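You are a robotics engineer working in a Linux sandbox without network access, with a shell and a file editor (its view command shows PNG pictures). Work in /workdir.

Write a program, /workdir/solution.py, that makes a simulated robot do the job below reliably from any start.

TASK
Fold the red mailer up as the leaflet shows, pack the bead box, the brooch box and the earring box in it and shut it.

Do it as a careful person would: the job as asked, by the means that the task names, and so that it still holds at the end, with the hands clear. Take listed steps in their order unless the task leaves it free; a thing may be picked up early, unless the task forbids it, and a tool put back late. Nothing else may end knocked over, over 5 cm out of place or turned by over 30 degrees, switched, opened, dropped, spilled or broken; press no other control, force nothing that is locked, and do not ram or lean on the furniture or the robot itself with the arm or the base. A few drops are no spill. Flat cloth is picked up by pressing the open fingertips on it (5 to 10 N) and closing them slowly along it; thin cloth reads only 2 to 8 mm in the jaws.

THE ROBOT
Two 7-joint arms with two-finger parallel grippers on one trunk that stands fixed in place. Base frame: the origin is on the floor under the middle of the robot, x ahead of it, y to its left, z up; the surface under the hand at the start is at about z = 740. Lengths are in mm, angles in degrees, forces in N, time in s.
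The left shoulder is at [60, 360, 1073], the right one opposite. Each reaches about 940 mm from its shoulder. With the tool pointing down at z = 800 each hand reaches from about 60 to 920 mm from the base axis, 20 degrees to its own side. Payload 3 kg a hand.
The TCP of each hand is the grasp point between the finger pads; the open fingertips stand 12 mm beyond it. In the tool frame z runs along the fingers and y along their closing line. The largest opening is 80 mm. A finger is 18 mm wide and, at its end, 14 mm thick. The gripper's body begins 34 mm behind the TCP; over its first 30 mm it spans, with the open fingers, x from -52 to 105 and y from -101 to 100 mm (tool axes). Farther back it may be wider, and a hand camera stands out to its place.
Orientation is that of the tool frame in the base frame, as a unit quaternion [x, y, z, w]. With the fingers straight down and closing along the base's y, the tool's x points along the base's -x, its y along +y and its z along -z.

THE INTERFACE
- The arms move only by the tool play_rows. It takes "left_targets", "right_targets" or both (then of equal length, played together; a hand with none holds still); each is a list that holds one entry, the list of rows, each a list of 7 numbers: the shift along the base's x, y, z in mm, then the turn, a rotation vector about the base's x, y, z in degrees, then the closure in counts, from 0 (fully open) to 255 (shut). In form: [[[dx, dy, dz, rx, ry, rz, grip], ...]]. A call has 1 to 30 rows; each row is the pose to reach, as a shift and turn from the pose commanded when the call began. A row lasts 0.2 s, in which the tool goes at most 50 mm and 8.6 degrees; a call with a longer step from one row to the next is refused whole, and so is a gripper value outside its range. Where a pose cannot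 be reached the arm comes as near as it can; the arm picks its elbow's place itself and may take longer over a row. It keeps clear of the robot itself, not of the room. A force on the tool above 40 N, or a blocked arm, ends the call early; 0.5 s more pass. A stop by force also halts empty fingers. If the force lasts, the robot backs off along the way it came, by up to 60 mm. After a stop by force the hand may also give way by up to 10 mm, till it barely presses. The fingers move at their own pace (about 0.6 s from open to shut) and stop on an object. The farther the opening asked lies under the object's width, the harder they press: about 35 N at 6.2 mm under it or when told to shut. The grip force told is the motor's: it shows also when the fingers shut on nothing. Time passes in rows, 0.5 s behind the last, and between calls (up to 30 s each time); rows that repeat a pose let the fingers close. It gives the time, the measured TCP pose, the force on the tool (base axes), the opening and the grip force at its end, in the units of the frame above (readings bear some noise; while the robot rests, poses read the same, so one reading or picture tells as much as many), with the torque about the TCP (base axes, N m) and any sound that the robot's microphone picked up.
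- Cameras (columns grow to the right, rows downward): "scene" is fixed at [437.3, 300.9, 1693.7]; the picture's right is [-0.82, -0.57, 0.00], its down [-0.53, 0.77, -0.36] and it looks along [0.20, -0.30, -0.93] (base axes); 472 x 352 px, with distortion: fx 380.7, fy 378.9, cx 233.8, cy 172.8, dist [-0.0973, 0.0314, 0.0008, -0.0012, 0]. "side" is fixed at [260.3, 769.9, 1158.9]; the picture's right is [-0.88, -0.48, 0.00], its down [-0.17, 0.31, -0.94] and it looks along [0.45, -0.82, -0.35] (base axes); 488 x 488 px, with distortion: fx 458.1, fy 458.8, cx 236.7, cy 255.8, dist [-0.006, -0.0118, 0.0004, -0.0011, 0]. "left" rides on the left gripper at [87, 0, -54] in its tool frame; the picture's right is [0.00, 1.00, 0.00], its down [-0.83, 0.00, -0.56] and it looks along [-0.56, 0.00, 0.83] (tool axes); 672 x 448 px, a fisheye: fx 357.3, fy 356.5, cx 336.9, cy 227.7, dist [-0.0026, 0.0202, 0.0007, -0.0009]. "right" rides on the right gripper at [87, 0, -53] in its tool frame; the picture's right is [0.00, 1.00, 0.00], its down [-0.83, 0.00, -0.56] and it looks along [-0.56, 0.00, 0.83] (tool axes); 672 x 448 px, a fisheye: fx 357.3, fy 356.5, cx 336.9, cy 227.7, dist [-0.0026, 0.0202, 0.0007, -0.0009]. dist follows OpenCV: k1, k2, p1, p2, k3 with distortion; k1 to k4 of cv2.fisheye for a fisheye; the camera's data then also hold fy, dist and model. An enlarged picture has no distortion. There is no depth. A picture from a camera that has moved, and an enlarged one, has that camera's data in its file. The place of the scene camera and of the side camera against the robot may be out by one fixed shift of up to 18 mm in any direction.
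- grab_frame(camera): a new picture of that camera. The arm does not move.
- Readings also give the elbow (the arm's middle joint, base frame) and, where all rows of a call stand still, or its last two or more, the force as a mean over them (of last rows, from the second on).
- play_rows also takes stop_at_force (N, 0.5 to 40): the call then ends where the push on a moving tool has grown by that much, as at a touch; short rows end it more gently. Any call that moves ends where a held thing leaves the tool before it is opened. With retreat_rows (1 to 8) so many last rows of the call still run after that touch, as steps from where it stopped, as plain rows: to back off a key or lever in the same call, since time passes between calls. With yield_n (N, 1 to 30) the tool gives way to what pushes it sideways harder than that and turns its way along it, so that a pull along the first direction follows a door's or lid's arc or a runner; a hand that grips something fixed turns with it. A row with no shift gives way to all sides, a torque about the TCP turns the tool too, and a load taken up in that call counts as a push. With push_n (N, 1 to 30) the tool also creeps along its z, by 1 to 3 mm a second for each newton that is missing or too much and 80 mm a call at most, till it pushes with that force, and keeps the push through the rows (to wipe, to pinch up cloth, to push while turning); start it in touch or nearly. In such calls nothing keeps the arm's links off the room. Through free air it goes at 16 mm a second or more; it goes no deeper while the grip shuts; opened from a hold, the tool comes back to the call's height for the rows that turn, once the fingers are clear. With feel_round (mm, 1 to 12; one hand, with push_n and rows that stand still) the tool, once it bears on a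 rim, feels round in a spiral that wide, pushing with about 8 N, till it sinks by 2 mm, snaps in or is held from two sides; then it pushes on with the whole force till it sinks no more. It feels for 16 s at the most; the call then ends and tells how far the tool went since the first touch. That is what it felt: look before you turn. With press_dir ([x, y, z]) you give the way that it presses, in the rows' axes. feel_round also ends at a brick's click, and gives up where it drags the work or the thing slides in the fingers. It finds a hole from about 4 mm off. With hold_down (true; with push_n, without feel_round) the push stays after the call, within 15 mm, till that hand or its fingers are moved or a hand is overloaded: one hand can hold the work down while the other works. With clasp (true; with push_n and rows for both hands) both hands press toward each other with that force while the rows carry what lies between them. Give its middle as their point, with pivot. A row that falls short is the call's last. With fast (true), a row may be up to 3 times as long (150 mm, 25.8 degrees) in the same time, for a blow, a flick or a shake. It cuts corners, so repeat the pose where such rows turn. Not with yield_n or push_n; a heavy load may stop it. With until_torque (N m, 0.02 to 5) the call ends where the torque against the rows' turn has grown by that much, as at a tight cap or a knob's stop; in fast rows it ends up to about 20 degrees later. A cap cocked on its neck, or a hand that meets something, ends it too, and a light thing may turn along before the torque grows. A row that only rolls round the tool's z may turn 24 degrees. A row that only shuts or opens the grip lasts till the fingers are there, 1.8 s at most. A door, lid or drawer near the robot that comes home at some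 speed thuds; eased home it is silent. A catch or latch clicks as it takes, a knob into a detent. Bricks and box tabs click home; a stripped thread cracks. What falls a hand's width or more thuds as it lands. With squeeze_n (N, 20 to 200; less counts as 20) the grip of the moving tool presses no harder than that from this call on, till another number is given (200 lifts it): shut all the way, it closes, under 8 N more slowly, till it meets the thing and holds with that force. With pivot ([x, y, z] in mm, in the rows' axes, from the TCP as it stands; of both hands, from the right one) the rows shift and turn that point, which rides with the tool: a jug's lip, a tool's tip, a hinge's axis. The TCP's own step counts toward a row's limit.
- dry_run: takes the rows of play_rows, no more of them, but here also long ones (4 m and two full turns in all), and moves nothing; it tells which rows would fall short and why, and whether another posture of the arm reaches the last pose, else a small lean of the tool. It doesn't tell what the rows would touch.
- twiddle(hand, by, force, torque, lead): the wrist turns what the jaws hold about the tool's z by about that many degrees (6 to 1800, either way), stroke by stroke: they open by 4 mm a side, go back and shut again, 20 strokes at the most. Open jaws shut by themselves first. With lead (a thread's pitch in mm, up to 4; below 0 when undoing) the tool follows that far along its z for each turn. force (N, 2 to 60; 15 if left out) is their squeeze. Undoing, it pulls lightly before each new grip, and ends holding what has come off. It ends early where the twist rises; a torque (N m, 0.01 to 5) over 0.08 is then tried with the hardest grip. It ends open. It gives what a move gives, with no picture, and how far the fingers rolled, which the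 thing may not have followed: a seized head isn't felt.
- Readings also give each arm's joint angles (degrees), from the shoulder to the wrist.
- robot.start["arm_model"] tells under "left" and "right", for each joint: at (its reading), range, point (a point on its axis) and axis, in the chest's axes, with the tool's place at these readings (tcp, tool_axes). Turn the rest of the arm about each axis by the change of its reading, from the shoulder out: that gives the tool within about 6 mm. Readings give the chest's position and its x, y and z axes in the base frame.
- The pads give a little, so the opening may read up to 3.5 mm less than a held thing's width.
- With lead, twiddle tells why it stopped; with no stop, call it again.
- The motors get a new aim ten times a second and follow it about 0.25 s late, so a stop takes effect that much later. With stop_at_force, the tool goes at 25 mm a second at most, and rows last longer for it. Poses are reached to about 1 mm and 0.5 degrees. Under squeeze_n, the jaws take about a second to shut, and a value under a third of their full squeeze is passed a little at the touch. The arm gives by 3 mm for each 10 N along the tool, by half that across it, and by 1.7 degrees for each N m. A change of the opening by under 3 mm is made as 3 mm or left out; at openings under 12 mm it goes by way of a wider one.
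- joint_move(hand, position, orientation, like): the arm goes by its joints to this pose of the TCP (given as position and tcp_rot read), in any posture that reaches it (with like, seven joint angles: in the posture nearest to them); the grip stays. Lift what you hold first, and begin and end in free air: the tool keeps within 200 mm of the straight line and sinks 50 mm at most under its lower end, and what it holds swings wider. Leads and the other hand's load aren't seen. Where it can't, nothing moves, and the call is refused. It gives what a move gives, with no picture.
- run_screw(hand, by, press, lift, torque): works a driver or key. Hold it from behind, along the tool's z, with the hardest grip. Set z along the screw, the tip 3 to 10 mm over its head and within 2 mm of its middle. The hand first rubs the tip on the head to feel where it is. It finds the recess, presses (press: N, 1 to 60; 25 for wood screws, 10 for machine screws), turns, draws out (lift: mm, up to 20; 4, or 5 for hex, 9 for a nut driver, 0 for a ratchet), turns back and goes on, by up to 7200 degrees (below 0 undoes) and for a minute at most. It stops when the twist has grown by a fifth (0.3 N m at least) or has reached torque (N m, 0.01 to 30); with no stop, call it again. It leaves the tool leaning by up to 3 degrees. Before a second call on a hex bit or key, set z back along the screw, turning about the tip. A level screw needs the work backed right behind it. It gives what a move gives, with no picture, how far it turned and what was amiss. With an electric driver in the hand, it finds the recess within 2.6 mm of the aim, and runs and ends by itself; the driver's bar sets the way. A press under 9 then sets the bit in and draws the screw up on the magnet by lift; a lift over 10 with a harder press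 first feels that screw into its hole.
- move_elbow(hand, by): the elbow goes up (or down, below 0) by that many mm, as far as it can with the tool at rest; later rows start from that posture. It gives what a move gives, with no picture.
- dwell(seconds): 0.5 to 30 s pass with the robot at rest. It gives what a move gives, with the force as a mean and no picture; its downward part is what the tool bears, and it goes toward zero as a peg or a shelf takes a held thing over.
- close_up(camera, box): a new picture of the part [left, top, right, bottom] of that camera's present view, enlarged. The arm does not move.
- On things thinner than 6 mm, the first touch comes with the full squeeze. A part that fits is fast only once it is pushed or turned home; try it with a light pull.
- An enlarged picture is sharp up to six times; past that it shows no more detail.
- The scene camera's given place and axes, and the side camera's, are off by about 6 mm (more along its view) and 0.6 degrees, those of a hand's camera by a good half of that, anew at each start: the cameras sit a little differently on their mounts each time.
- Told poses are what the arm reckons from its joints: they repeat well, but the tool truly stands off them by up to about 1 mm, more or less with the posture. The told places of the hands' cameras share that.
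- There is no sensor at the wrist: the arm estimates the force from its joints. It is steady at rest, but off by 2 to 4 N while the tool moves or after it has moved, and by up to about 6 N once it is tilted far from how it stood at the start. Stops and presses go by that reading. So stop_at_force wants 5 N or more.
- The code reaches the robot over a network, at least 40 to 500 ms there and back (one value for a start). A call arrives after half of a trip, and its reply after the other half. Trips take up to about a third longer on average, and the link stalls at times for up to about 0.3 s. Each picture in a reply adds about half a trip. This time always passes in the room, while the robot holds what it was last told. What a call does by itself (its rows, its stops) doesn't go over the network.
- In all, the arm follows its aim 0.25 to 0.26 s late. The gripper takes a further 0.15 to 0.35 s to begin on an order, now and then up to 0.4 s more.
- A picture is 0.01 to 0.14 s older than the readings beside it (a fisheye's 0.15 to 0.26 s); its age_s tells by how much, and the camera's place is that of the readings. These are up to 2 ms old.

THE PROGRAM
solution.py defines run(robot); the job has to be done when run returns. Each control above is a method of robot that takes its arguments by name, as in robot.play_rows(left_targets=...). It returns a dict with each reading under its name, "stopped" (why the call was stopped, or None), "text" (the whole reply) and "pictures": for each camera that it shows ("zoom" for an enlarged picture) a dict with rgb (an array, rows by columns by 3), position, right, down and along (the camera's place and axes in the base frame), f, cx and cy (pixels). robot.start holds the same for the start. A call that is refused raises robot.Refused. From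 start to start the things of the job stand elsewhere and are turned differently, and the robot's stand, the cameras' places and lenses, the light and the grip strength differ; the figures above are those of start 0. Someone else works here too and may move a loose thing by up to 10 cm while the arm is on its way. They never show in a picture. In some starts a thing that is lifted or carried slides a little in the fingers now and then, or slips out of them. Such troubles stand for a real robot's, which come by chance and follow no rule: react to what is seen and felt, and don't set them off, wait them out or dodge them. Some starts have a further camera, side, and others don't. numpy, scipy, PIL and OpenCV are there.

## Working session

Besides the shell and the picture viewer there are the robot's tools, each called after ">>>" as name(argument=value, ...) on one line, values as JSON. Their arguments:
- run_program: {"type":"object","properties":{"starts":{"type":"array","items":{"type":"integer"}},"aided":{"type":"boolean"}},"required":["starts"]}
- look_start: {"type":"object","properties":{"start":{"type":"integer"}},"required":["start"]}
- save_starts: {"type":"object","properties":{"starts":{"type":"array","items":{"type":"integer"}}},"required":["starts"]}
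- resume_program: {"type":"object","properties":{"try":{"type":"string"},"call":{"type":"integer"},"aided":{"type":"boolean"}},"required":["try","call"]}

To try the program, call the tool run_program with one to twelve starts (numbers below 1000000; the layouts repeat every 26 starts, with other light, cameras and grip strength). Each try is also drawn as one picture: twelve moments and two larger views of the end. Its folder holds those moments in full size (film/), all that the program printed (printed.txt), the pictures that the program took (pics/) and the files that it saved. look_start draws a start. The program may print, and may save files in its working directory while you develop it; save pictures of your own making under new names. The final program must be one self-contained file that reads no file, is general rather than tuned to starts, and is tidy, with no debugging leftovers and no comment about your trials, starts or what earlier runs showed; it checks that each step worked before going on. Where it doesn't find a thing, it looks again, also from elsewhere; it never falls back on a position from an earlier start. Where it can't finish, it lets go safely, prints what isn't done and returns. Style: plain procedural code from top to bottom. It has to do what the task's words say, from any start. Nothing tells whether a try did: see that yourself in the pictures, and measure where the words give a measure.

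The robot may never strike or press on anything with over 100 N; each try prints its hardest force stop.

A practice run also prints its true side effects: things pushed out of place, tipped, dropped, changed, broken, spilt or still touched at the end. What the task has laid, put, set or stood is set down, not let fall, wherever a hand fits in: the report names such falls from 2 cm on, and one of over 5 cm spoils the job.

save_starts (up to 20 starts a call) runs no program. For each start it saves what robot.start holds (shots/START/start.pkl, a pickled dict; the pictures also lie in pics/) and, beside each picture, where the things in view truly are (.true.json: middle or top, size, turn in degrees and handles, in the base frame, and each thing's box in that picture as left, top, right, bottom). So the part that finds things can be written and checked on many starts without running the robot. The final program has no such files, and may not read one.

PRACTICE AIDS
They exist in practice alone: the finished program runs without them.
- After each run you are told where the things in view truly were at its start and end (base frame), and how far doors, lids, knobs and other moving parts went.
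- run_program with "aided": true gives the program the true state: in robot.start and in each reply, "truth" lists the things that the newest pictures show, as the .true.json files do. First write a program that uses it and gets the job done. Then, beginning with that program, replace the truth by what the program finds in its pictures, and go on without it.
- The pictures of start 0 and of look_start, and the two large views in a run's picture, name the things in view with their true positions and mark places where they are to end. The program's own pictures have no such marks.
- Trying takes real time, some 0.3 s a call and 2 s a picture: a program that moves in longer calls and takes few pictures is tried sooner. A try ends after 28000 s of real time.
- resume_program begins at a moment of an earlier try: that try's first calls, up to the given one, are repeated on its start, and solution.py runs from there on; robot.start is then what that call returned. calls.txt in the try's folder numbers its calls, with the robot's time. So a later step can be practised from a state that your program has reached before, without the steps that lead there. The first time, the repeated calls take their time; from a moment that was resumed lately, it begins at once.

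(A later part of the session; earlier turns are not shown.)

>>> run_program(starts=[9,10], aided=true)

```text
start 9: the program ran to its end; ended at 990 s after 477 calls; force stops 2, the hardest at 43 N; side effects: bead box was dropped, not set down; bead box was let fall 5 cm into its place; picture: runs/029_start9/film.png
truly, at the start (base frame, mm): red mailer middle [593.0, -130.0, 741.0], turned -87.0 degrees; bead box middle [564.0, 173.0, 754.0], turned 173.0 degrees; red mailer inside top [597.0, -130.0, 743.0], turned -87.0 degrees; brooch box middle [580.0, 250.0, 754.0], turned 168.0 degrees; earring box middle [596.0, 326.0, 754.0], turned 164.0 degrees; red mailer right back ear middle [680.0, -234.0, 741.0], turned to 0.0 degrees (shut 90.0, open 0.0); red mailer right outer wall middle [599.0, -250.0, 741.0], turned to -0.0 degrees (shut 90.0, open 0.0); red mailer back wall middle [677.0, -126.0, 741.0], turned to -0.0 degrees (shut 90.0, open 0.0); red mailer right wall top middle [601.0, -285.0, 741.0], turned to -0.0 degrees (shut 90.0, open 0.0); red mailer right inner wall middle [603.0, -319.0, 741.0], turned to -0.0 degrees (shut 90.0, open 0.0); red mailer right lid wing middle [762.0, -222.0, 741.0], turned to 0.0 degrees (shut 90.0, open 0.0); red mailer right front ear middle [517.0, -242.0, 741.0], turned to -0.0 degrees (shut 90.0, open 0.0); red mailer lid middle [758.0, -122.0, 741.0], turned to -0.0 degrees (shut 90.0, open 0.0); red mailer front wall middle [511.0, -134.0, 741.0], turned to 0.0 degrees (shut 90.0, open 0.0); red mailer left back ear middle [670.0, -19.0, 741.0], turned to 0.0 degrees (shut 90.0, open 0.0); red mailer left outer wall middle [588.0, -10.0, 741.0], turned to -0.0 degrees (shut 90.0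, open 0.0)
truly, at the end (base frame, mm): red mailer middle [568.0, -183.0, 741.0], turned -90.0 degrees; bead box middle [562.0, -142.0, 751.0], turned 179.0 degrees; red mailer inside top [572.0, -183.0, 743.0], turned -90.0 degrees; brooch box middle [565.0, -183.0, 759.0], turned 179.0 degrees; earring box middle [560.0, -231.0, 751.0], turned 177.0 degrees; red mailer left wall top middle [567.0, -50.0, 789.0], turned to 47.2 degrees (shut 90.0, open 0.0); red mailer left inner wall middle [568.0, -75.0, 810.0], turned to 53.2 degrees (shut 90.0, open 0.0); red mailer right inner wall middle [569.0, -295.0, 809.0], turned to 53.7 degrees (shut 90.0, open 0.0); red mailer right wall top middle [569.0, -319.0, 787.0], turned to 46.3 degrees (shut 90.0, open 0.0); red mailer left lid wing middle [637.0, -101.0, 855.0], turned to 77.7 degrees (shut 90.0, open 0.0); red mailer right lid wing middle [659.0, -283.0, 847.0], turned to 0.3 degrees (shut 90.0, open 0.0); red mailer left outer wall middle [568.0, -72.0, 764.0], turned to 44.6 degrees (shut 90.0, open 0.0); red mailer right outer wall middle [569.0, -295.0, 763.0], turned to 41.7 degrees (shut 90.0, open 0.0); red mailer left front ear middle [535.0, -95.0, 774.0], turned to 82.0 degrees (shut 90.0, open 0.0); red mailer left back ear middle [609.0, -91.0, 777.0], turned to 72.1 degrees (shut 90.0, open 0.0); red mailer right front ear middle [535.0, -273.0, 774.0], turned to 77.2 degrees (shut 90.0, open 0.0)
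truly, parts that move: red mailer right back ear turns from 90 (shut) to 0 (open) degrees: 0 at the start, -17.3 to 136.4 on the way, 80.1 at the end; red mailer right outer wall turns from 90 (shut) to 0 (open) degrees: -0 at the start, -1 to 90.4 on the way, 41.7 at the end; red mailer back wall turns from 90 (shut) to 0 (open) degrees: -0 at the start, -0 to 144 on the way, 69.9 at the end; red mailer right wall top turns from 90 (shut) to 0 (open) degrees: -0 at the start, -0.6 to 84.6 on the way, 46.3 at the end; red mailer right inner wall turns from 90 (shut) to 0 (open) degrees: -0 at the start, -0 to 93.3 on the way, 53.7 at the end; red mailer right lid wing turns from 90 (shut) to 0 (open) degrees: 0 at the start, 0 to 0.8 on the way, 0.3 at the end; red mailer right front ear turns from 90 (shut) to 0 (open) degrees: -0 at the start, -8.8 to 131.4 on the way, 77.2 at the end; red mailer lid turns from 90 (shut) to 0 (open) degrees: -0 at the start, -0.8 to 7.5 on the way, -0.6 at the end
Trouble: the right hand met something.
Trouble: there is nothing to hold down.
Trouble: there is nothing to hold down.
Trouble: there is nothing to hold down.
Trouble: there is nothing to hold down.
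Not done: shutting the lid.

start 10: the program did not end by itself; ended at 10352 s after 11992 calls; force stops 0; side effects: order box is still touched; order box back is still touched; picture: runs/029_start10/film.png
truly, at the start (base frame, mm): red mailer middle [616.0, -138.0, 741.0], turned -35.0 degrees; bead box middle [698.0, 197.0, 754.0], turned -76.0 degrees; red mailer inside top [618.0, -135.0, 743.0], turned -35.0 degrees; brooch box middle [621.0, 184.0, 754.0], turned -80.0 degrees; earring box middle [544.0, 171.0, 754.0], turned -85.0 degrees; red mailer right front ear middle [657.0, -267.0, 741.0], turned to -0.0 degrees (shut 90.0, open 0.0); red mailer front wall middle [568.0, -206.0, 741.0], turned to 0.0 degrees (shut 90.0, open 0.0); red mailer right outer wall middle [714.0, -207.0, 741.0], turned to -0.0 degrees (shut 90.0, open 0.0); red mailer right wall top middle [742.0, -228.0, 741.0], turned to 0.0 degrees (shut 90.0, open 0.0); narrow plywood board middle [621.0, 184.0, 743.0], turned -80.0 degrees; red mailer right inner wall middle [770.0, -247.0, 741.0], turned to 0.0 degrees (shut 90.0, open 0.0); red mailer right back ear middle [751.0, -134.0, 741.0], turned to 0.0 degrees (shut 90.0, open 0.0); red mailer back wall middle [664.0, -70.0, 741.0], turned to -0.0 degrees (shut 90.0, open 0.0); red mailer left front ear middle [481.0, -143.0, 741.0], turned to -0.0 degrees (shut 90.0, open 0.0); red mailer left outer wall middle [518.0, -69.0, 741.0], turned to -0.0 degrees (shut 90.0, open 0.0); red mailer left lid wing middle [628.0, 54.0, 741.0], turned to 0.0 degrees (shut 90.0, open 0.0)
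truly, at the end (base frame, mm): red mailer middle [621.0, -138.0, 741.0], turned -35.0 degrees; bead box middle [698.0, 197.0, 754.0], turned -76.0 degrees; red mailer inside top [624.0, -135.0, 743.0], turned -35.0 degrees; brooch box middle [621.0, 184.0, 754.0], turned -80.0 degrees; earring box middle [544.0, 171.0, 754.0], turned -85.0 degrees; red mailer right back ear middle [756.0, -132.0, 742.0], turned to 0.4 degrees (shut 90.0, open 0.0); red mailer back wall middle [669.0, -70.0, 741.0], turned to 0.0 degrees (shut 90.0, open 0.0); red mailer right outer wall middle [720.0, -206.0, 742.0], turned to 0.1 degrees (shut 90.0, open 0.0); red mailer right lid wing middle [797.0, -60.0, 742.0], turned to 0.1 degrees (shut 90.0, open 0.0); red mailer right wall top middle [749.0, -226.0, 742.0], turned to -0.1 degrees (shut 90.0, open 0.0); red mailer lid middle [715.0, -3.0, 741.0], turned to 0.0 degrees (shut 90.0, open 0.0); red mailer right inner wall middle [776.0, -246.0, 742.0], turned to -0.1 degrees (shut 90.0, open 0.0); red mailer right front ear middle [663.0, -266.0, 742.0], turned to 0.0 degrees (shut 90.0, open 0.0); red mailer front wall middle [574.0, -206.0, 742.0], turned to -0.0 degrees (shut 90.0, open 0.0); red mailer left back ear middle [580.0, -10.0, 742.0], turned to 0.1 degrees (shut 90.0, open 0.0); red mailer left outer wall middle [523.0, -69.0, 742.0], turned to -0.0 degrees (shut 90.0, open 0.0)
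truly, parts that move: red mailer right front ear turns from 90 (shut) to 0 (open) degrees: -0 at the start, -0 to -0 on the way, 0 at the end; red mailer front wall turns from 90 (shut) to 0 (open) degrees: 0 at the start, 0 to 0 on the way, -0 at the end; red mailer right outer wall turns from 90 (shut) to 0 (open) degrees: -0 at the start, -0 to 0.1 on the way, 0.1 at the end; red mailer right wall top turns from 90 (shut) to 0 (open) degrees: 0 at the start, -0.1 to 0 on the way, -0.1 at the end; red mailer right inner wall turns from 90 (shut) to 0 (open) degrees: 0 at the start, -0.1 to 0 on the way, -0.1 at the end; red mailer right back ear turns from 90 (shut) to 0 (open) degrees: 0 at the start, 0 to 0.4 on the way, 0.4 at the end; red mailer back wall turns from 90 (shut) to 0 (open) degrees: -0 at the start, -0 to -0 on the way, 0 at the end; red mailer left front ear turns from 90 (shut) to 0 (open) degrees: -0 at the start, -0 to -0 on the way, 0 at the end
Trouble: a pose is out of reach.
Trouble: a pose is out of reach.
Trouble: a pose is out of reach.
Trouble: a pose is out of reach.
```

```bash
cd /workdir; cat runs/029_start9/log.txt | cut -c1-220; echo; head -40 runs/029_start10/log.txt | cut -c1-260; wc runs/029_start10/log.txt; du -sh runs/029*
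```

```text
0 find_blank () c0 t0
  boxes ea:q0.98,-0.8,-2.5,0 br:q1.00,-0.2,-3.4,1 be:q0.94,1.0,-3.2,0
  blank c20 t43 M0.2,-0.8,-0.0 
  z 739.8 at [ 594. -130.  -87.] work [ 565. -185.  -92.] mounts [2.0, -2.6, -2.6, -0.4, 0.0, 0.5, 1.4, 3.9, 2.3, 0.1, -0.3, -0.4]
1 start_folding () c22 t43
  look left () c29 t61 M-0.2,0.3,-0.1 
  pry_front_up c43 t86 M-0.6,2.9,-0.4 F=38
  look left ('front',) c47 t90 M-0.6,2.9,-0.4 F=38
  carry_to_workplace c54 t107 M0.2,0.4,0.4 F=69
  look right () c58 t111 M-0.2,0.4,0.4 F=69
  raise_back c71 t148 M-0.2,0.2,0.1 F=70 B=38
  look right ('back', 'front') c78 t163 M-0.9,2.4,-0.3 F=50
2 stand_ends_up (1,) c78 t163
  look right () c86 t176 M0.8,0.5,-0.3 F=50 B=38
  overfold_back c97 t211 M1.4,-3.6,-1.1 F=49 B=85 Lbe=-6
  look right ('back',) c101 t215 M1.4,-3.3,-1.0 F=49 B=85 Lbe=-6
  overfold_front c108 t237 M-0.2,5.8,1.4 F=84 B=84 Lbe=-5
  look right ('front',) c112 t241 M-0.0,5.7,1.7 F=84 B=84 Lbe=-5
  fold_ears c125 t287 M0.0,-0.6,-0.4 Lbe=-5 Rfe=77 Rbe=81
  look right ('right front ear', 'right back ear', 'front', 'back') c130 t295 M-0.2,-1.0,-0.6 F=74 B=74 Lbe=-5
3 stand_ends_up (-1,) c133 t302
  look left () c140 t318 M-0.1,-0.0,-0.1 F=74 B=74 Rfe=77 Rbe=80
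  fold_ears c153 t362 M0.0,1.4,0.3 Lfe=82 Lbe=80 Rfe=77 Rbe=80
  look left ('left front ear', 'left back ear', 'front', 'back') c158 t370 M-0.1,1.3,-0.1 F=73 B=75 Rfe=77 Rbe=80
4 build_side_wall (1,) c161 t376
  look right () c164 t382 M-0.3,0.5,0.4 Lfe=82 Lbe=80 Rfe=77
  raise_flap c176 t415 M-1.6,-0.9,-0.3 F=90 B=75 Lfe=82 Lbe=80 Ro=46
  look right ('right wall', 'back') c181 t423 M-1.5,-0.9,-0.2 F=90 B=75 Lfe=82 Lbe=80 Rfe=85 Rbe=81
  nudge_back_wall c184 t432 M-0.0,0.1,-0.3 F=90 B=84 Lfe=82 Lbe=80 Rfe=85 Rbe=81
  roll_flap c212 t473 M0.1,-0.0,-0.1 F=90 B=82 Lfe=82 Lbe=80 Rfe=86 Ro=50 Rt=47 Ri=54
  look right ('right wall', 'front', 'back') c220 t486 M0.1,0.3,0.2 Lfe=82 Lbe=80 Rfe=81 Rt=47 Ri=54
5 build_side_wall (-1,) c220 t486
  look left () c223 t490 M-0.3,-0.5,0.0 F=84 Lfe=82 Rfe=81 Rbe=81 Ro=50 Rt=47 Ri=54
  ! c226 t498 pinch_front<build_side_wall stopped in row 3 (right hand): the force on the tool passed its limit at 43 N (the readings are from after the stop); the commanded pose is now the measured one
  TROUBLE the right hand met something
  trouble c226 t498 M1.0,1.8,0.7 F=83 B=82 Lfe=82 Lbe=80 Rfe=80 Rbe=84 Ro=47 Rt=49 Ri=70
  look left () c236 t514 M1.2,4.0,2.0 F=83 Lfe=82 Rfe=79 Rbe=81 Ro=46 Rt=47 Ri=54
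  look right () c240 t522 M-0.1,0.5,0.0 Lfe=82 Lbe=80 Rfe=79 Rt=47 Ri=54
  look left () c244 t529 M0.1,-0.5,0.0 F=83 Lfe=82 Rfe=79 Rbe=81 Ro=46 Rt=47 Ri=54
  raise_flap c256 t562 M1.6,-0.7,0.0 F=89 B=78 Lo=47 Rfe=84 Rbe=80 Ro=37 Rt=52 Ri=61
  look left ('left wall', 'back') c261 t570 M1.7,-0.8,0.1 F=90 B=78 Lfe=85 Lbe=80 Rfe=84 Rbe=80 Ro=37 Rt=52 Ri=61
  nudge_back_wall c264 t580 M-1.0,0.0,0.0 F=89 B=84 Lfe=85 Lbe=80 Rfe=84 Rbe=80 Ro=37 Rt=52 Ri=61
  roll_flap c292 t623 M-0.9,0.2,-0.1 F=90 Lfe=86 Lo=51 Lt=47 Li=53 Rfe=84 Rbe=80 Ro=37 Rt=52 Ri=61
  look left ('left wall', 'front', 'back') c300 t636 M-0.1,0.0,0.9 Lfe=82 Lt=47 Li=53 Rfe=78 Rbe=80 Ro=40 Rt=47 Ri=54
6 pack_box ('bead box',) c300 t636
  boxes ea:q0.97,1.2,1.5,-0 br:q1.00,0.9,-0.2,0 be:q0.88,1.5,-0.3,0
  boxes ea:q0.98,1.6,3.0,-0 br:q0.92,1.2,0.4,0 be:q0.86,1.5,0.1,0
  ! c312 t658 set_box_in<g stopped in row 2 (left hand): the force on the tool passed its limit at 43 N (the readings are from after the stop); the commanded pose is now the measured one
  set_box_in c314 t662 M0.5,1.6,0.5 F=83 B=82 Lfe=81 Lbe=80 Lo=47 Lt=47 Li=53 Rfe=78
  area 3069.0 be:[-37.0, -6.1, 11.2]y89 ea:[-512.4, 31.2, 14.2]y73 br:[-436.7, 13.9, 14.2]y77 M0.5,1.6,0.0 F=83 B=82 Lfe=81 Lbe=80 Lt=47 Li=53 Ri=54
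7 pack_box ('earring box',) c318 t668
  boxes ea:q0.89,0.6,0.0,-1 br:q0.75,0.9,-0.5,0
  boxes ea:q0.89,0.5,-0.1,-0 br:q0.84,1.2,2.1,1
  set_box_in c332 t695 M-0.1,1.9,0.6 F=82 B=81 Lfe=82 Rfe=77 Rbe=80 Ro=40 Rt=47 Ri=54
  area 5850.0 be:[-38.0, -6.1, 11.2]y-90 ea:[44.1, -5.5, 11.2]y-90 br:[-436.7, 14.9, 14.2]y77 M-0.2,1.9,1.0 F=82 B=81 Lfe=82 Lbe=79 Lt=47 Li=53 Ri=54
8 pack_box ('brooch box',) c336 t700
  boxes br:q0.88,0.1,-0.7,0
  boxes br:q0.80,-1.7,-0.2,1
  set_box_in c350 t725 M-0.2,1.9,1.0 F=82 B=80 Lfe=82 Lbe=80 Li=53 Rfe=77 Rbe=80 Ri=54
  area 7902.0 be:[-38.0, -6.1, 11.2]y-90 ea:[46.1, -5.5, 11.2]y-90 br:[0.1, -3.7, 19.2]y-90 M-0.2,1.9,1.0 F=82 B=80 Lfe=82 Lbe=80 Lt=47 Li=53 Ri=54
9 prepare_lid () c354 t730
  look left ('lid',) c357 t734 M0.1,1.7,1.0 Lfe=82 Lt=47 Li=53 Rfe=77 Rbe=80 Ro=40 Rt=47 Ri=54
  look left ('lid',) c364 t748 M0.1,0.2,0.2 F=90 B=79 Lfe=85 Lbe=80 Rfe=84 Rbe=80 Ro=37 Rt=51 Ri=60
  crease_tuck c372 t773 M-0.0,-1.0,0.0 F=90 B=76 tuck=51 Li=53 Rfe=84 Rbe=80 Ro=37 Rt=51 Ri=60
  fold_wing c379 t798 M-0.0,-0.4,-0.2 F=90 B=79 Lbe=80 Lt=47 Li=53 Lw=98 Rfe=84 Rbe=80 Ro=37 Rt=51 Ri=60
  look left ('tuck', 'left wing') c384 t806 M-0.0,-0.4,-0.2 F=90 B=79 Lfe=86 Li=53 Rfe=84 Rbe=80 Ro=37 Rt=51 Ri=60
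10 shut_mailer () c388 t817
  TROUBLE there is nothing to hold down
  trouble c394 t829 M20.1,-1.1,-1.2 F=83 B=79 tuck=50 Lfe=82 Lbe=81 Lo=44 Lt=65 Li=52 Lw=96
  look left () c404 t848 M20.9,-1.2,-1.0 tuck=50 Lfe=82 Lt=47 Li=53 Lw=96 Rfe=78 Rbe=80 Ro=40 Rt=47 Ri=54
  look right () c408 t855 M-0.2,0.5,0.0 tuck=50 Lfe=82 Lbe=77 Lo=41 Lt=47 Li=53 Lw=96 Rfe=78 Rt=47 Ri=54
  carry_to_workplace c413 t869 M0.1,-1.1,-0.1 F=90 B=72 Lfe=85 Lbe=77 Lo=41 Lt=47 Li=53 Lw=76 Rfe=85 Rbe=80
  look right ('front',) c420 t880 M0.2,-1.0,0.0 tuck=50 Lfe=82 Lbe=77 Lo=41 Lt=47 Li=53 Lw=76 Rfe=78 Rt=47 Ri=54
  TROUBLE there is nothing to hold down
  trouble c427 t895 M-0.1,-0.3,-0.2 F=84 B=71 tuck=50 Lfe=82 Lbe=92 Lo=56 Lt=50 Li=66 Lw=77 Rbe=80
  look left () c437 t912 M-0.3,1.1,0.0 tuck=50 Lfe=82 Lt=47 Li=53 Lw=77 Rfe=78 Rbe=80 Ro=41 Rt=46 Ri=54
  look right () c441 t920 M-0.2,-0.6,0.0 tuck=50 Lfe=82 Lbe=69 Lo=45 Lt=47 Li=53 Lw=77 Rfe=78 Rt=46 Ri=54
  TROUBLE there is nothing to hold down
  trouble c448 t935 M-0.1,0.3,0.1 F=83 B=70 tuck=50 Lfe=82 Lbe=82 Lo=55 Lt=43 Li=73 Lw=77 Rfe=77
  look left () c458 t953 M-0.9,2.8,1.0 tuck=50 Lfe=82 Lt=47 Li=53 Lw=77 Rfe=77 Rbe=80 Ro=42 Rt=46 Ri=54
  look right () c462 t960 M0.3,-1.0,0.0 tuck=50 Lfe=82 Lbe=71 Lo=48 Lt=47 Li=53 Lw=77 Rfe=77 Rt=46 Ri=54
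  TROUBLE there is nothing to hold down
  trouble c469 t975 M-0.1,0.4,0.0 F=83 B=70 tuck=50 Lfe=82 Lbe=79 Lo=56 Lt=44 Li=71 Lw=77 Rbe=80
  end c476 t990 M-1.2,2.1,1.0 Lfe=82 Lbe=72 Lo=45 Lt=47 Li=53 Lw=78 Rfe=77 Ro=42 Rt=46 Ri=54
cpu 14

0 find_blank () c0 t0
  boxes be:q0.98,1.3,-2.9,2 br:q0.97,0.4,-3.2,0 ea:q1.00,0.0,-4.0,-1
  blank c20 t40 M0.1,-0.5,-0.0 
  z 741.2 at [ 616. -138.  -35.] work [ 560. -160.  -92.] mounts [1.6, 2.1, 3.5, 0.1, 0.2, 0.2, -2.1, 2.5, -0.9, 0.0, -0.0, -0.1]
1 start_folding () c22 t40
  look left () c30 t59 M0.3,0.3,-0.1 
  ! c31 t62 travel<pry_front_up left hand out of reach, approached as far as the arm can: row 6 (row 6: the arm would meet the other arm; short by 21.0 mm and 2.0 degrees)
  TROUBLE a pose is out of reach
  trouble c31 t62 M0.1,0.0,-0.0 
  ! c35 t67 travel<park left hand out of reach, approached as far as the arm can: row 1 (row 1: the arm would meet the other arm; short by 5.0 mm and 0.0 degrees)
  look left () c42 t84 M1.1,-0.9,0.1 
  look right () c46 t92 M-0.2,-0.0,-0.1 
  look left () c56 t111 M0.4,0.5,-0.1 
  ! c57 t114 travel<pry_front_up left hand out of reach, approached as far as the arm can: row 6 (row 6: the arm would meet the other arm; short by 17.0 mm and 1.0 degrees)
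  TROUBLE a pose is out of reach
  trouble c57 t114 M0.1,0.2,0.3 
  ! c61 t118 travel<park left hand out of reach, approached as far as the arm can: row 1 (row 1: the arm would meet the other arm; short by 4.0 mm and 0.0 degrees)
  look left () c68 t136 M1.1,-0.5,0.1 
  look right () c72 t144 M0.0,0.0,-0.4 
  look left () c81 t162 M0.8,0.6,0.0 
  ! c82 t165 travel<pry_front_up left hand out of reach, approached as far as the arm can: row 6 (row 6: the arm would meet the other arm; short by 11.0 mm and 1.0 degrees)
  ! c83 t166 travel<pry_front_up left hand out of reach, approached as far as the arm can: row 1 (row 1: the arm would meet the other arm; short by 23.0 mm and 2.0 degrees)
  TROUBLE a pose is out of reach
  trouble c83 t166 M-0.0,0.0,-0.1 
  ! c87 t170 travel<park left hand out of reach, approached as far as the arm can: row 1 (row 1: the arm would meet the other arm; short by 4.0 mm and 0.0 degrees)
  look left () c94 t189 M0.5,0.4,0.4 
  look right () c98 t196 M-0.1,-0.0,-0.1 
  look left () c108 t215 M0.5,0.3,-0.1 
  ! c109 t217 travel<pry_front_up left hand out of reach, approached as far as the arm can: row 6 (row 6: the arm would meet the other arm; short by 9.0 mm and 1.0 degrees)
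  ! c110 t218 travel<pry_front_up left hand out of reach, approached as far as the arm can: row 1 (row 1: the arm would meet the other arm; short by 21.0 mm and 2.0 degrees)
  TROUBLE a pose is out of reach
  trouble c110 t218 M0.1,0.2,0.5 
  ! c113 t221 back_off<run left hand out of reach, approached as far as the arm can: row 3 (row 3: the arm would meet the other arm; short by 11.0 mm and 0.0 degrees)
  ! c114 t222 back_off<run left hand out of reach, approached as far as the arm can: row 1 (row 1: the arm would meet the other arm; short by 7.0 mm and 0.0 degrees)
  ! c115 t223 back_off<run left hand out of reach, approached as far as the arm can: row 1 (row 1: the arm would meet the other arm; short by 9.0 mm and 0.0 degrees)
  ! c116 t223 back_off<run left hand out of reach, approached as far as the arm can: row 1 (row 1: the arm would meet the other arm; short by 9.0 mm and 0.0 degrees)
  ! c117 t224 back_off<run left hand out of reach, approached as far as the arm can: row 1 (row 1: the arm would meet the other arm; short by 9.0 mm and 0.0 degrees)
  ! c118 t225 back_off<run left hand out of reach, approached as far as the arm can: row 1 (row 1: the arm would meet the other arm; short by 9.0 mm and 0.0 degrees)
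  ! c119 t226 back_off<run left hand out of reach, approached as far as the arm can: row 1 (row 1: the arm would meet the other arm; short by 9.0 mm and 0.0 degrees)
  ! c120 t227 back_off<run left hand out of reach, approached as far as the arm can: row 1 (row 1: the arm would meet the other arm; short by 9.0 mm and 0.0 degrees)
  11911  404339 1998746 runs/029_start10/log.txt
26M	runs/029_start10
65M	runs/029_start9
```

```bash
cd /workdir; ls -la --time-style=full-iso runs/029_start9 | head -30; ls -la --time-style=full-iso runs/029_start10 | head -12; ls -la --time-style=full-iso runs/027_start9 runs/026_start9 runs/028_start1? -d; grep -n "seat\|w30\|w26\|w20\|w15\|w10\|w6\|w14\|click\|roll" runs/02[3-7]_start9/log.txt | cut -c1-200 | head -70; sed -n 184,214p runs/029_start9/calls.txt | cut -c1-200
```

```text
total 28204
drwxr-xr-x  4 agent agent    4096 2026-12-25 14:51:58.472493535 +0000 .
drwxr-xr-x 35 agent agent    4096 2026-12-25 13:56:40.756493535 +0000 ..
-rw-r--r--  1 agent agent   10260 1970-01-01 00:00:00.000000000 +0000 calls.txt
-rw-r--r--  1 agent agent     652 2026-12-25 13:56:42.024597640 +0000 ck00_0.txt
-rw-r--r--  1 agent agent   79212 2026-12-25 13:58:17.020493535 +0000 ck01_22.txt
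-rw-r--r--  1 agent agent   79332 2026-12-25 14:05:16.380493535 +0000 ck02_78.txt
-rw-r--r--  1 agent agent   79372 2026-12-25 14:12:59.344493535 +0000 ck03_133.txt
-rw-r--r--  1 agent agent   79400 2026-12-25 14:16:32.380493535 +0000 ck04_161.txt
-rw-r--r--  1 agent agent   79416 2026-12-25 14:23:16.236493535 +0000 ck05_220.txt
-rw-r--r--  1 agent agent   79380 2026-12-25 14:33:25.596493535 +0000 ck06_300.txt
-rw-r--r--  1 agent agent   79272 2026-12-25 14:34:32.264493535 +0000 ck07_318.txt
-rw-r--r--  1 agent agent   79188 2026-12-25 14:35:42.552493535 +0000 ck08_336.txt
-rw-r--r--  1 agent agent   79080 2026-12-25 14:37:00.748493535 +0000 ck09_354.txt
-rw-r--r--  1 agent agent   79096 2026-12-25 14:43:58.252493535 +0000 ck10_388.txt
drwxr-xr-x  2 agent agent    4096 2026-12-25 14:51:58.320493535 +0000 film
-rw-r--r--  1 agent agent 1568333 1970-01-01 00:00:00.000000000 +0000 film.png
-rw-r--r--  1 agent agent    6462 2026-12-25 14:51:07.978469726 +0000 log.txt
drwxr-xr-x  2 agent agent   12288 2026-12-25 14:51:07.967475257 +0000 pics
-rw-r--r--  1 agent agent     227 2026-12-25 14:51:06.448576494 +0000 printed.txt
-rw-r--r--  1 agent agent   66474 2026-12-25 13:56:40.766712047 +0000 solution.py
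-rw-r--r--  1 agent agent  908406 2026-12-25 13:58:51.430084259 +0000 v0029_look.pkl
-rw-r--r--  1 agent agent  908409 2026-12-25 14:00:08.266935144 +0000 v0047_look.pkl
-rw-r--r--  1 agent agent  908382 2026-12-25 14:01:41.820912361 +0000 v0058_look.pkl
-rw-r--r--  1 agent agent  908339 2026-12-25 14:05:16.372211048 +0000 v0078_look.pkl
-rw-r--r--  1 agent agent  908305 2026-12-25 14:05:44.058585367 +0000 v0086_look.pkl
-rw-r--r--  1 agent agent  908381 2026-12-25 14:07:55.284438007 +0000 v0101_look.pkl
-rw-r--r--  1 agent agent  908381 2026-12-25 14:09:17.677624771 +0000 v0112_look.pkl
-rw-r--r--  1 agent agent  908412 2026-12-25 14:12:44.858624111 +0000 v0130_look.pkl
-rw-r--r--  1 agent agent  908384 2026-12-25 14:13:42.638985942 +0000 v0140_look.pkl
total 12424
drwxr-xr-x  4 agent agent    4096 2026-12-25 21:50:21.064493535 +0000 .
drwxr-xr-x 35 agent agent    4096 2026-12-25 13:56:40.756493535 +0000 ..
-rw-r--r--  1 agent agent  288032 1970-01-01 00:00:00.000000000 +0000 calls.txt
-rw-r--r--  1 agent agent     680 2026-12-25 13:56:41.798941460 +0000 ck00_0.txt
-rw-r--r--  1 agent agent   80896 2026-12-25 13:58:17.104493535 +0000 ck01_22.txt
drwxr-xr-x  2 agent agent    4096 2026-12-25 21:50:15.720493535 +0000 film
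-rw-r--r--  1 agent agent 1158838 1970-01-01 00:00:00.000000000 +0000 film.png
-rw-r--r--  1 agent agent 1998746 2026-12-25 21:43:20.728493535 +0000 log.txt
drwxr-xr-x  2 agent agent    4096 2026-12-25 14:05:38.939724090 +0000 pics
-rw-r--r--  1 agent agent     132 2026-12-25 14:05:38.944493535 +0000 printed.txt
-rw-r--r--  1 agent agent   66474 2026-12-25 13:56:40.231043945 +0000 solution.py
drwxr-xr-x 4 agent agent 4096 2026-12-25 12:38:20.340493535 +0000 runs/026_start9
drwxr-xr-x 4 agent agent 4096 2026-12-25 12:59:14.908493535 +0000 runs/027_start9
drwxr-xr-x 4 agent agent 4096 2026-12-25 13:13:31.940493535 +0000 runs/028_start10
drwxr-xr-x 4 agent agent 4096 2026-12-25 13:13:44.324493535 +0000 runs/028_start12
drwxr-xr-x 4 agent agent 4096 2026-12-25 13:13:48.256493535 +0000 runs/028_start13
drwxr-xr-x 4 agent agent 4096 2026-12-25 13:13:58.980493535 +0000 runs/028_start18
runs/023_start9/log.txt:15:ears rest t254 l:-150,-0,39 F-1,-2,-3 w20  M-1,2,2 y-92 Lfe=79 Lbe=76 Rfe=80 Rbe=81
runs/023_start9/log.txt:16:ears done t262 l:-149,-2,39 F-1,-1,-3 w20 r:259,-21,199 F-3,2,0 w76  M-0,0,1 y-92 F=71 B=74 Lfe=79 Lbe=76
runs/023_start9/log.txt:25:roll t310 r:174,-15,65 F2,2,-1 w0  M2,0,2 y-92 F=90 Lfe=79 Lbe=76 Rfe=80 Rbe=81
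runs/023_start9/log.txt:26:roll t311 r:142,-14,78 F1,1,-1 w10  M2,0,2 y-92 F=90 Lfe=79 Lbe=76 Rfe=80 Rbe=81
runs/023_start9/log.txt:27:roll t313 r:125,-15,79 F1,1,1 w30  M2,0,2 y-92 F=90 Lfe=79 Lbe=76 Rfe=80 Rbe=81
runs/023_start9/log.txt:28:roll t314 r:112,-15,74 F1,1,1 w50  M2,0,2 y-92 F=90 Lfe=79 Lbe=76 Rfe=80 Rbe=81
runs/023_start9/log.txt:29:roll t316 r:95,-14,67 F1,-1,1 w55  M2,0,2 y-92 F=90 Lfe=79 Lbe=76 Rfe=80 Rbe=81
runs/023_start9/log.txt:30:roll t317 r:74,-15,68 F1,1,1 w52  M2,0,2 y-92 F=90 B=84 Lfe=79 Lbe=76 Rfe=84 Rbe=81
runs/023_start9/log.txt:31:roll t319 r:69,-14,61 F-0,0,1 w49  M2,0,2 y-92 F=90 B=84 Lfe=79 Lbe=76 Rfe=89 Rbe=81
runs/023_start9/log.txt:32:roll t320 r:68,-14,53 F0,1,0 w46  M2,0,2 y-92 F=90 B=84 Lfe=79 Lbe=76 Rfe=88 Rbe=81
runs/023_start9/log.txt:33:roll t322 r:68,-14,46 F-1,1,0 w43  M2,0,2 y-92 F=90 B=84 Lfe=79 Lbe=76 Rfe=88 Rbe=81
runs/023_start9/log.txt:34:roll t324 r:70,-14,25 F-2,1,2 w40  M2,0,2 y-92 F=90 B=84 Lfe=79 Lbe=76 Rfe=88 Rbe=81
runs/023_start9/log.txt:35:w30 t326 r:74,-15,24 F-2,-0,0 w30  M2,0,2 y-92 F=90 B=84 Lfe=79 Lbe=76 Rfe=88 Rbe=81
runs/023_start9/log.txt:42:w6 t336 r:87,-14,17 F-3,-0,0 w7  M2,0,2 y-92 F=90 B=84 Lfe=79 Lbe=76 Rfe=88 Rbe=81
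runs/023_start9/log.txt:43:rolled t339 l:-59,-50,47 F-2,-1,12 w3 r:84,-15,130 F-2,1,-2 w37  M2,0,2 y-92 F=90 B=84 Lfe=79 Lbe=76 Rfe=80 Rbe=81
runs/024_start9/log.txt:9:roll t312 r:176,-14,65 F-0,3,0 w0  M-1,-1,2 y-92 F=90 Lfe=79 Lbe=76 Rfe=85 Rbe=81 Ro=45
runs/024_start9/log.txt:10:roll t313 r:144,-14,79 F1,1,-0 w10  M-1,-1,2 y-92 F=90 Lfe=79 Lbe=76 Rfe=87 Rbe=84 Ro=64
runs/024_start9/log.txt:11:roll t315 r:126,-14,80 F3,-0,0 w30  M-1,-1,2 y-92 F=90 Lfe=79 Lbe=76 Rfe=89 Rbe=87 Ro=79
runs/024_start9/log.txt:12:roll t316 r:114,-13,75 F1,0,1 w50  M-1,-1,2 y-92 F=90 Lfe=79 Lbe=76 Rfe=89 Rbe=89 Ro=89
runs/024_start9/log.txt:13:roll t317 r:96,-14,67 F3,1,2 w55  M-2,-1,2 y-92 F=90 Lfe=79 Lbe=76 Rfe=90 Rbe=90 Ro=90 Rt=23 Ri=13
runs/024_start9/log.txt:14:roll t319 r:77,-14,69 F3,2,2 w52  M-2,-1,2 y-92 F=90 Lfe=79 Lbe=76 Rfe=90 Rbe=90 Ro=90 Rt=44 Ri=11
runs/024_start9/log.txt:15:roll t320 r:70,-14,61 F2,-0,2 w49  M-2,-1,1 y-92 F=90 B=81 Lfe=79 Lbe=76 Rfe=90 Rbe=90 Ro=90 Rt=68 Ri=10
runs/024_start9/log.txt:16:roll t322 r:69,-13,55 F1,1,4 w46  M-1,-1,1 y-92 F=90 B=81 Lfe=79 Lbe=76 Rfe=90 Rbe=90 Ro=90 Rt=77 Ri=23
runs/024_start9/log.txt:17:roll t324 r:69,-14,47 F-1,1,4 w43  M-1,-2,1 y-92 F=90 B=82 Lfe=79 Lbe=76 Rfe=90 Rbe=90 Ro=90 Rt=81 Ri=41
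runs/024_start9/log.txt:18:roll t326 r:71,-14,25 F-2,0,3 w40  M-1,-2,1 y-92 F=90 B=83 Lfe=79 Lbe=76 Rfe=90 Rbe=90 Ro=90 Rt=85 Ri=60
runs/024_start9/log.txt:19:w30 t327 r:75,-14,25 F-3,-1,1 w30  M-1,-2,1 y-92 F=90 B=83 Lfe=79 Lbe=76 Rfe=89 Rbe=89 Ro=89 Rt=87 Ri=67
runs/024_start9/log.txt:25:  ! 336.3 heard: click stopped in row 2 (right hand): the held thing left the tool; the commanded pose is now the measured one
runs/024_start9/log.txt:26:w12 t336 r:85,-13,22 F-3,-0,-1 w10  M-0,-1,2 y-92 F=90 B=88 Lfe=79 Lbe=76 Rfe=89 Rbe=89 Ro=90 Rt=84 Ri=96
runs/024_start9/log.txt:27:w6 t338 r:85,-13,21 F-7,0,7 w9  M0,-2,1 y-92 F=90 B=88 Lfe=79 Lbe=76 Rfe=89 Rbe=89 Ro=90 Rt=86 Ri=95
runs/024_start9/log.txt:28:rolled t341 l:-59,-52,42 F-1,-1,-2 w3 r:85,-14,130 F-1,1,-2 w36  M0,-2,2 y-92 F=90 Lfe=79 Lbe=76 Rfe=89 Ro=90 Rt=85 Ri=94
runs/025_start9/log.txt:7:roll t386 l:-176,-14,65 F-1,-0,-2 w0  M-2,-0,5 y-92 F=90 Lfe=86 Lbe=84 Lo=46 Rfe=89 Rbe=89 Ro=90 Rt=85 Ri=95
runs/025_start9/log.txt:8:roll t387 l:-144,-14,79 F-3,-1,-2 w10  M-2,-0,5 y-92 F=90 Lfe=87 Lbe=86 Lo=63 Rfe=89 Rbe=89 Ro=90 Rt=85 Ri=95
runs/025_start9/log.txt:9:roll t388 l:-126,-14,80 F-3,-0,-2 w30  M-2,-0,5 y-92 F=90 Lfe=89 Lbe=88 Lo=79 Rfe=89 Ro=90 Rt=85 Ri=95
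runs/025_start9/log.txt:10:roll t390 l:-115,-14,75 F-4,-1,-1 w50  M-2,-0,5 y-92 F=90 Lfe=90 Lbe=90 Lo=90 Rfe=89 Ro=90 Rt=85 Ri=95
runs/025_start9/log.txt:11:roll t392 l:-97,-14,67 F-5,-1,-1 w55  M-1,-0,5 y-92 F=90 Lfe=90 Lbe=90 Lo=90 Lt=27 Li=13 Rfe=89 Ro=90 Rt=85 Ri=95
runs/025_start9/log.txt:12:roll t393 l:-77,-14,69 F-4,-2,-1 w52  M-1,1,5 y-92 F=90 Lfe=90 Lbe=90 Lo=90 Lt=52 Li=10 Rfe=89 Ro=90 Rt=85 Ri=95
runs/025_start9/log.txt:13:roll t395 l:-71,-15,61 F-2,-1,1 w49  M-1,-0,4 y-92 F=90 Lfe=90 Lbe=90 Lo=90 Lt=74 Li=10 Rfe=89 Rbe=89 Ro=90 Rt=85 Ri=95
runs/025_start9/log.txt:14:roll t397 l:-69,-14,54 F-1,-1,0 w46  M-1,-0,4 y-92 F=90 Lfe=90 Lbe=90 Lo=90 Lt=94 Li=9 Rfe=89 Rbe=89 Ro=90 Rt=85 Ri=95
runs/025_start9/log.txt:15:roll t399 l:-69,-14,47 F0,-1,2 w43  M0,-0,2 y-92 F=90 Lfe=90 Lbe=90 Lo=90 Lt=100 Li=19 Rfe=89 Rbe=89 Ro=90 Rt=85 Ri=95
runs/025_start9/log.txt:16:roll t401 l:-71,-15,25 F2,-0,1 w40  M0,-0,2 y-92 F=90 Lfe=90 Lbe=90 Lo=90 Lt=99 Li=44 Rfe=89 Rbe=89 Ro=90 Rt=85 Ri=95
runs/025_start9/log.txt:17:w30 t402 l:-76,-14,24 F2,-0,-1 w30  M0,-0,3 y-92 F=90 Lfe=90 Lbe=90 Lo=90 Lt=99 Li=54 Rfe=89 Rbe=89 Ro=90 Rt=85 Ri=95
runs/025_start9/log.txt:19:w16 t404 l:-82,-14,25 F2,-1,1 w20  M-1,-0,2 y-92 F=90 Lfe=89 Lbe=89 Lo=89 Lt=87 Li=78 Rfe=89 Rbe=89 Ro=90 Rt=85 Ri=95
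runs/025_start9/log.txt:21:w6 t407 l:-87,-14,25 F3,-1,2 w9  M-1,-0,2 y-92 F=90 Lfe=90 Lbe=90 Lo=90 Lt=70 Li=110 Rfe=89 Rbe=89 Ro=90 Rt=85 Ri=94
runs/025_start9/log.txt:22:rolled t411 l:-85,-14,130 F-0,-1,-2 w36 r:60,-51,42 F-1,0,-0 w3  M0,-0,2 y-92 F=90 Lfe=90 Lo=90 Lt=70 Li=108 Rfe=89 Rbe=89 Ro=90 Rt=85 Ri=94
runs/025_start9/log.txt:32:tuck rest t448 l:-95,9,210 F-1,0,-2 w30  M1,-1,2 y-92 F=90 B=88
runs/025_start9/log.txt:34:wing shut t461 l:-45,53,128 F-3,-2,-4 w10  M1,1,2 y-93 F=90 Lw=168
runs/025_start9/log.txt:36:free t475 l:-150,44,128 F-1,-1,-3 w42 r:90,-121,86 F-2,1,1 w30  M1,0,1 y-92 F=90 Lw=102
runs/025_start9/log.txt:37:half t485 l:-261,-19,201 F0,0,-1 w42 r:259,-21,201 F-0,-0,0 w30  M-0,0,1 y-92 Lw=102
runs/025_start9/log.txt:42:k0 t534 r:-0,66,199 F-2,1,0 w64  M1,2,1 y-91 F=90 B=89 Lw=100 Rw=102
runs/025_start9/log.txt:43:k1 t536 r:-0,56,181 F-2,0,-0 w64  M1,2,1 y-91 F=90 B=89 Lw=100 Rw=102
runs/025_start9/log.txt:44:k2 t538 r:-0,55,175 F1,-0,15 w64  M1,2,1 y-91 F=90 B=89 Lw=100 Rw=102
runs/025_start9/log.txt:46:k3 t539 r:-0,57,175 F1,-1,31 w64  M1,2,1 y-91 F=90 B=89 Lw=100 Rw=102
runs/025_start9/log.txt:60:in t552 r:-2,5,164 F-2,0,3 w63  M4,-11,2 y-97 F=90 B=90 tuck=28 Lw=99 Rw=102
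runs/025_start9/log.txt:72:shut t578 l:-162,3,85 F-1,-1,-3 w55 r:-2,-24,173 F0,-0,8 w63  M6,-47,3 y-93 B=90 tuck=9 Lw=99 Rw=102
runs/025_start9/log.txt:73:end t587 l:-266,24,209 F0,-1,-2 w55 r:254,31,198 F-3,-0,0 w62  M0,0,1 y-93 tuck=9 Lw=99 Rw=102
runs/026_start9/log.txt:1:w30 t402 l:-75,-14,23 F0,-0,1 w30  M0,0,2 y-92 F=90 B=88 Lfe=90 Lbe=90 Lo=90 Lt=99 Li=54 Rbe=89 Ro=90 Rt=85 Ri=95
runs/026_start9/log.txt:2:w26 t404 l:-77,-13,21 F-0,-1,6 w25  M1,1,2 y-92 F=90 B=88 Lfe=90 Lbe=90 Lo=90 Lt=99 Li=61 Rbe=89 Ro=90 Rt=85 Ri=95
runs/026_start9/log.txt:3:w20 t406 l:-80,-13,21 F1,-3,7 w23  M-0,1,1 y-92 F=90 B=88 Lfe=89 Lbe=89 Lo=90 Lt=92 Li=71 Rbe=89 Ro=90 Rt=85 Ri=94
runs/026_start9/log.txt:4:w15 t407 l:-81,-13,21 F2,-0,5 w19  M-0,1,1 y-92 F=90 B=88 Lfe=90 Lbe=89 Lo=90 Lt=81 Li=86 Rbe=89 Ro=90 Rt=85 Ri=94
runs/026_start9/log.txt:5:w10 t410 l:-84,-13,22 F2,-1,5 w14  M-0,1,2 y-92 F=90 B=88 Lfe=90 Lbe=90 Lo=90 Lt=71 Li=102 Rbe=89 Ro=90 Rt=85 Ri=94
runs/026_start9/log.txt:6:w6 t411 l:-87,-13,22 F3,1,5 w9  M-0,1,2 y-92 F=89 Lfe=90 Lbe=90 Lo=90 Lt=74 Li=107 Rbe=89 Ro=90 Rt=85 Ri=95
runs/026_start9/log.txt:7:  ! 412.9 heard: click
runs/026_start9/log.txt:8:w14 t413 l:-84,-13,20 F-1,-0,4 w14  M1,1,2 y-92 F=89 B=89 Lfe=90 Lbe=90 Lo=90 Lt=85 Li=95 Rbe=89 Ro=90 Rt=85 Ri=95
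runs/026_start9/log.txt:9:rolled t417 l:-180,-13,100 F-0,-0,-2 w30 r:60,-51,43 F-1,1,0 w3  M1,1,2 y-92 F=89 B=89 Lfe=89 Lo=90 Lt=85 Rbe=89 Ro=90 Rt=85 Ri=95
runs/026_start9/log.txt:10:free t422 l:-259,-19,199 F1,-0,-2 w30 r:60,-51,121 F-2,1,0 w36  M1,1,1 y-92 F=89 B=89 Lfe=89 Lt=85 Rbe=89 Ro=90 Rt=85 Ri=95
runs/026_start9/log.txt:11:walls done t426 l:-260,-20,200 F-1,-1,-1 w30 r:260,-21,200 F-2,0,-0 w36  M0,0,1 y-92 Lfe=89 Lbe=89 Lo=90 Lt=85 Li=94 Rbe=89 Ro=90 Rt=85 Ri=95
runs/026_start9/log.txt:15:tuck rest t457 l:-94,9,210 F-1,-0,-2 w30  M0,-1,2 y-92 F=90 B=90 tuck=44
runs/026_start9/log.txt:19:free t484 l:-149,39,127 F-1,-2,-3 w42 r:90,-121,85 F-2,0,1 w30  M0,0,1 y-92 F=90 Lw=98
runs/026_start9/log.txt:20:half t493 l:-260,-20,200 F2,-1,-1 w42 r:260,-20,201 F-2,-1,1 w30  M-0,0,1 y-92 Lw=98
runs/026_start9/log.txt:25:k0 t544 r:1,62,198 F-3,-0,1 w64  M-0,1,1 y-92 F=90 B=90 tuck=45 Lw=98 Rw=103
184 432.5 s play_rows
185 432.6 s close_up
186 435.0 s play_rows
187 436.5 s play_rows
188 438.0 s play_rows
189 439.6 s play_rows
190 441.2 s play_rows
191 442.2 s play_rows
192 443.8 s play_rows
193 444.9 s play_rows
194 446.4 s play_rows
195 447.9 s play_rows
196 449.1 s play_rows
197 450.9 s play_rows
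198 452.2 s play_rows
199 453.8 s play_rows
200 455.4 s play_rows
201 456.5 s play_rows
202 457.6 s play_rows
203 458.9 s play_rows
204 460.1 s play_rows
205 462.1 s play_rows
206 463.4 s play_rows
207 464.7 s play_rows
208 466.3 s play_rows
209 467.4 s play_rows
210 469.4 s play_rows
211 470.6 s play_rows
212 472.7 s play_rows
213 472.9 s close_up
214 475.2 s play_rows
```

```bash
cd /workdir; for d in runs/028_start* runs/027_start9 runs/026_start9 runs/023_start9 runs/022_start9; do echo $d $(stat -c %y $d/solution.py | cut -c12-19) $(stat -c %y $d/log.txt | cut -c12-19) $(stat -c %y $d/film | cut -c12-19) $(tail -1 $d/calls.txt) $(ls -tr $d/*.pkl 2>/dev/null| head -1 | xargs -r stat -c %y | cut -c12-19); done; ls -l --time-style=full-iso runs/029_start9/*.pkl | awk '{print substr($7,1,8),$9}' | sed 's/runs.029_start9.//' | tr '\n' ' '; nproc; uptime; ps aux --sort=-%cpu | head -5; cat runs/029_start9/calls.txt | awk '{print $4}' | sort | uniq -c
```

```text
runs/028_start10 13:08:11 13:10:36 30 45.5 s play_rows 13:08:13
runs/028_start12 13:08:09 13:09:17 13:10:30 30 43.9 s play_rows 13:08:12
runs/028_start13 13:08:09 13:09:19 13:10:01 24 32.2 s play_rows 13:08:12
runs/028_start18 13:09:15 13:11:12 27 41.7 s grab_frame 13:09:17
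runs/028_start21 13:08:10 13:09:16 13:10:35 30 45.7 s play_rows 13:08:12
runs/028_start25 13:09:16 13:10:19 13:11:25 30 49.0 s play_rows 13:09:17
runs/027_start9 12:44:07 12:58:38 12:59:14 342 656.2 s close_up 12:46:29
runs/026_start9 12:19:27 12:37:43 12:38:20 301 590.3 s close_up
runs/023_start9 11:01:28 11:16:22 11:16:51 168 348.9 s close_up
runs/022_start9 10:54:40 10:56:23 10:57:35 96 178.2 s close_up
13:58:51 v0029_look.pkl 14:00:08 v0047_look.pkl 14:01:41 v0058_look.pkl 14:05:16 v0078_look.pkl 14:05:44 v0086_look.pkl 14:07:55 v0101_look.pkl 14:09:17 v0112_look.pkl 14:12:44 v0130_look.pkl 14:13:42 v0140_look.pkl 14:16:19 v0158_look.pkl 14:16:44 v0164_look.pkl 14:19:03 v0181_look.pkl 14:23:16 v0220_look.pkl 14:23:24 v0223_look.pkl 14:24:18 v0236_look.pkl 14:24:35 v0240_look.pkl 14:24:51 v0244_look.pkl 14:28:04 v0261_look.pkl 14:33:25 v0300_look.pkl 14:37:10 v0357_look.pkl 14:38:05 v0364_look.pkl 14:43:17 v0384_look.pkl 14:45:26 v0404_look.pkl 14:45:44 v0408_look.pkl 14:47:07 v0420_look.pkl 14:48:35 v0437_look.pkl 14:48:50 v0441_look.pkl 14:49:59 v0458_look.pkl 14:50:12 v0462_look.pkl 2
 21:51:43 up 14:26,  0 users,  load average: 0.11, 0.04, 0.01
USER       PID %CPU %MEM    VSZ   RSS TTY      STAT START   TIME COMMAND
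agent     6565  5.5  0.0   6024  3352 ?        S    21:51   0:00 bash /dev/fd/3
root      6444  0.1  0.0      0     0 ?        I    21:51   0:00 [kdamond.0]
root         1  0.1  0.2  62836 11844 ?        S<Ll 07:24   0:52 /process_api --firecracker-init --addr 0.0.0.0:2024 --max-ws-buffer-size 32768 --block-local-connections --log-vsock-port 5002 --control-vsock-port 5001 --listen-vsock-port 2024 --tcp-readiness-only --auth-required
     55 close_up
     15 dwell
     46 grab_frame
    361 play_rowsstat: cannot statx 'runs/028_start10/log.txt': No such file or directory
stat: cannot statx 'runs/028_start18/log.txt': No such file or directory
```

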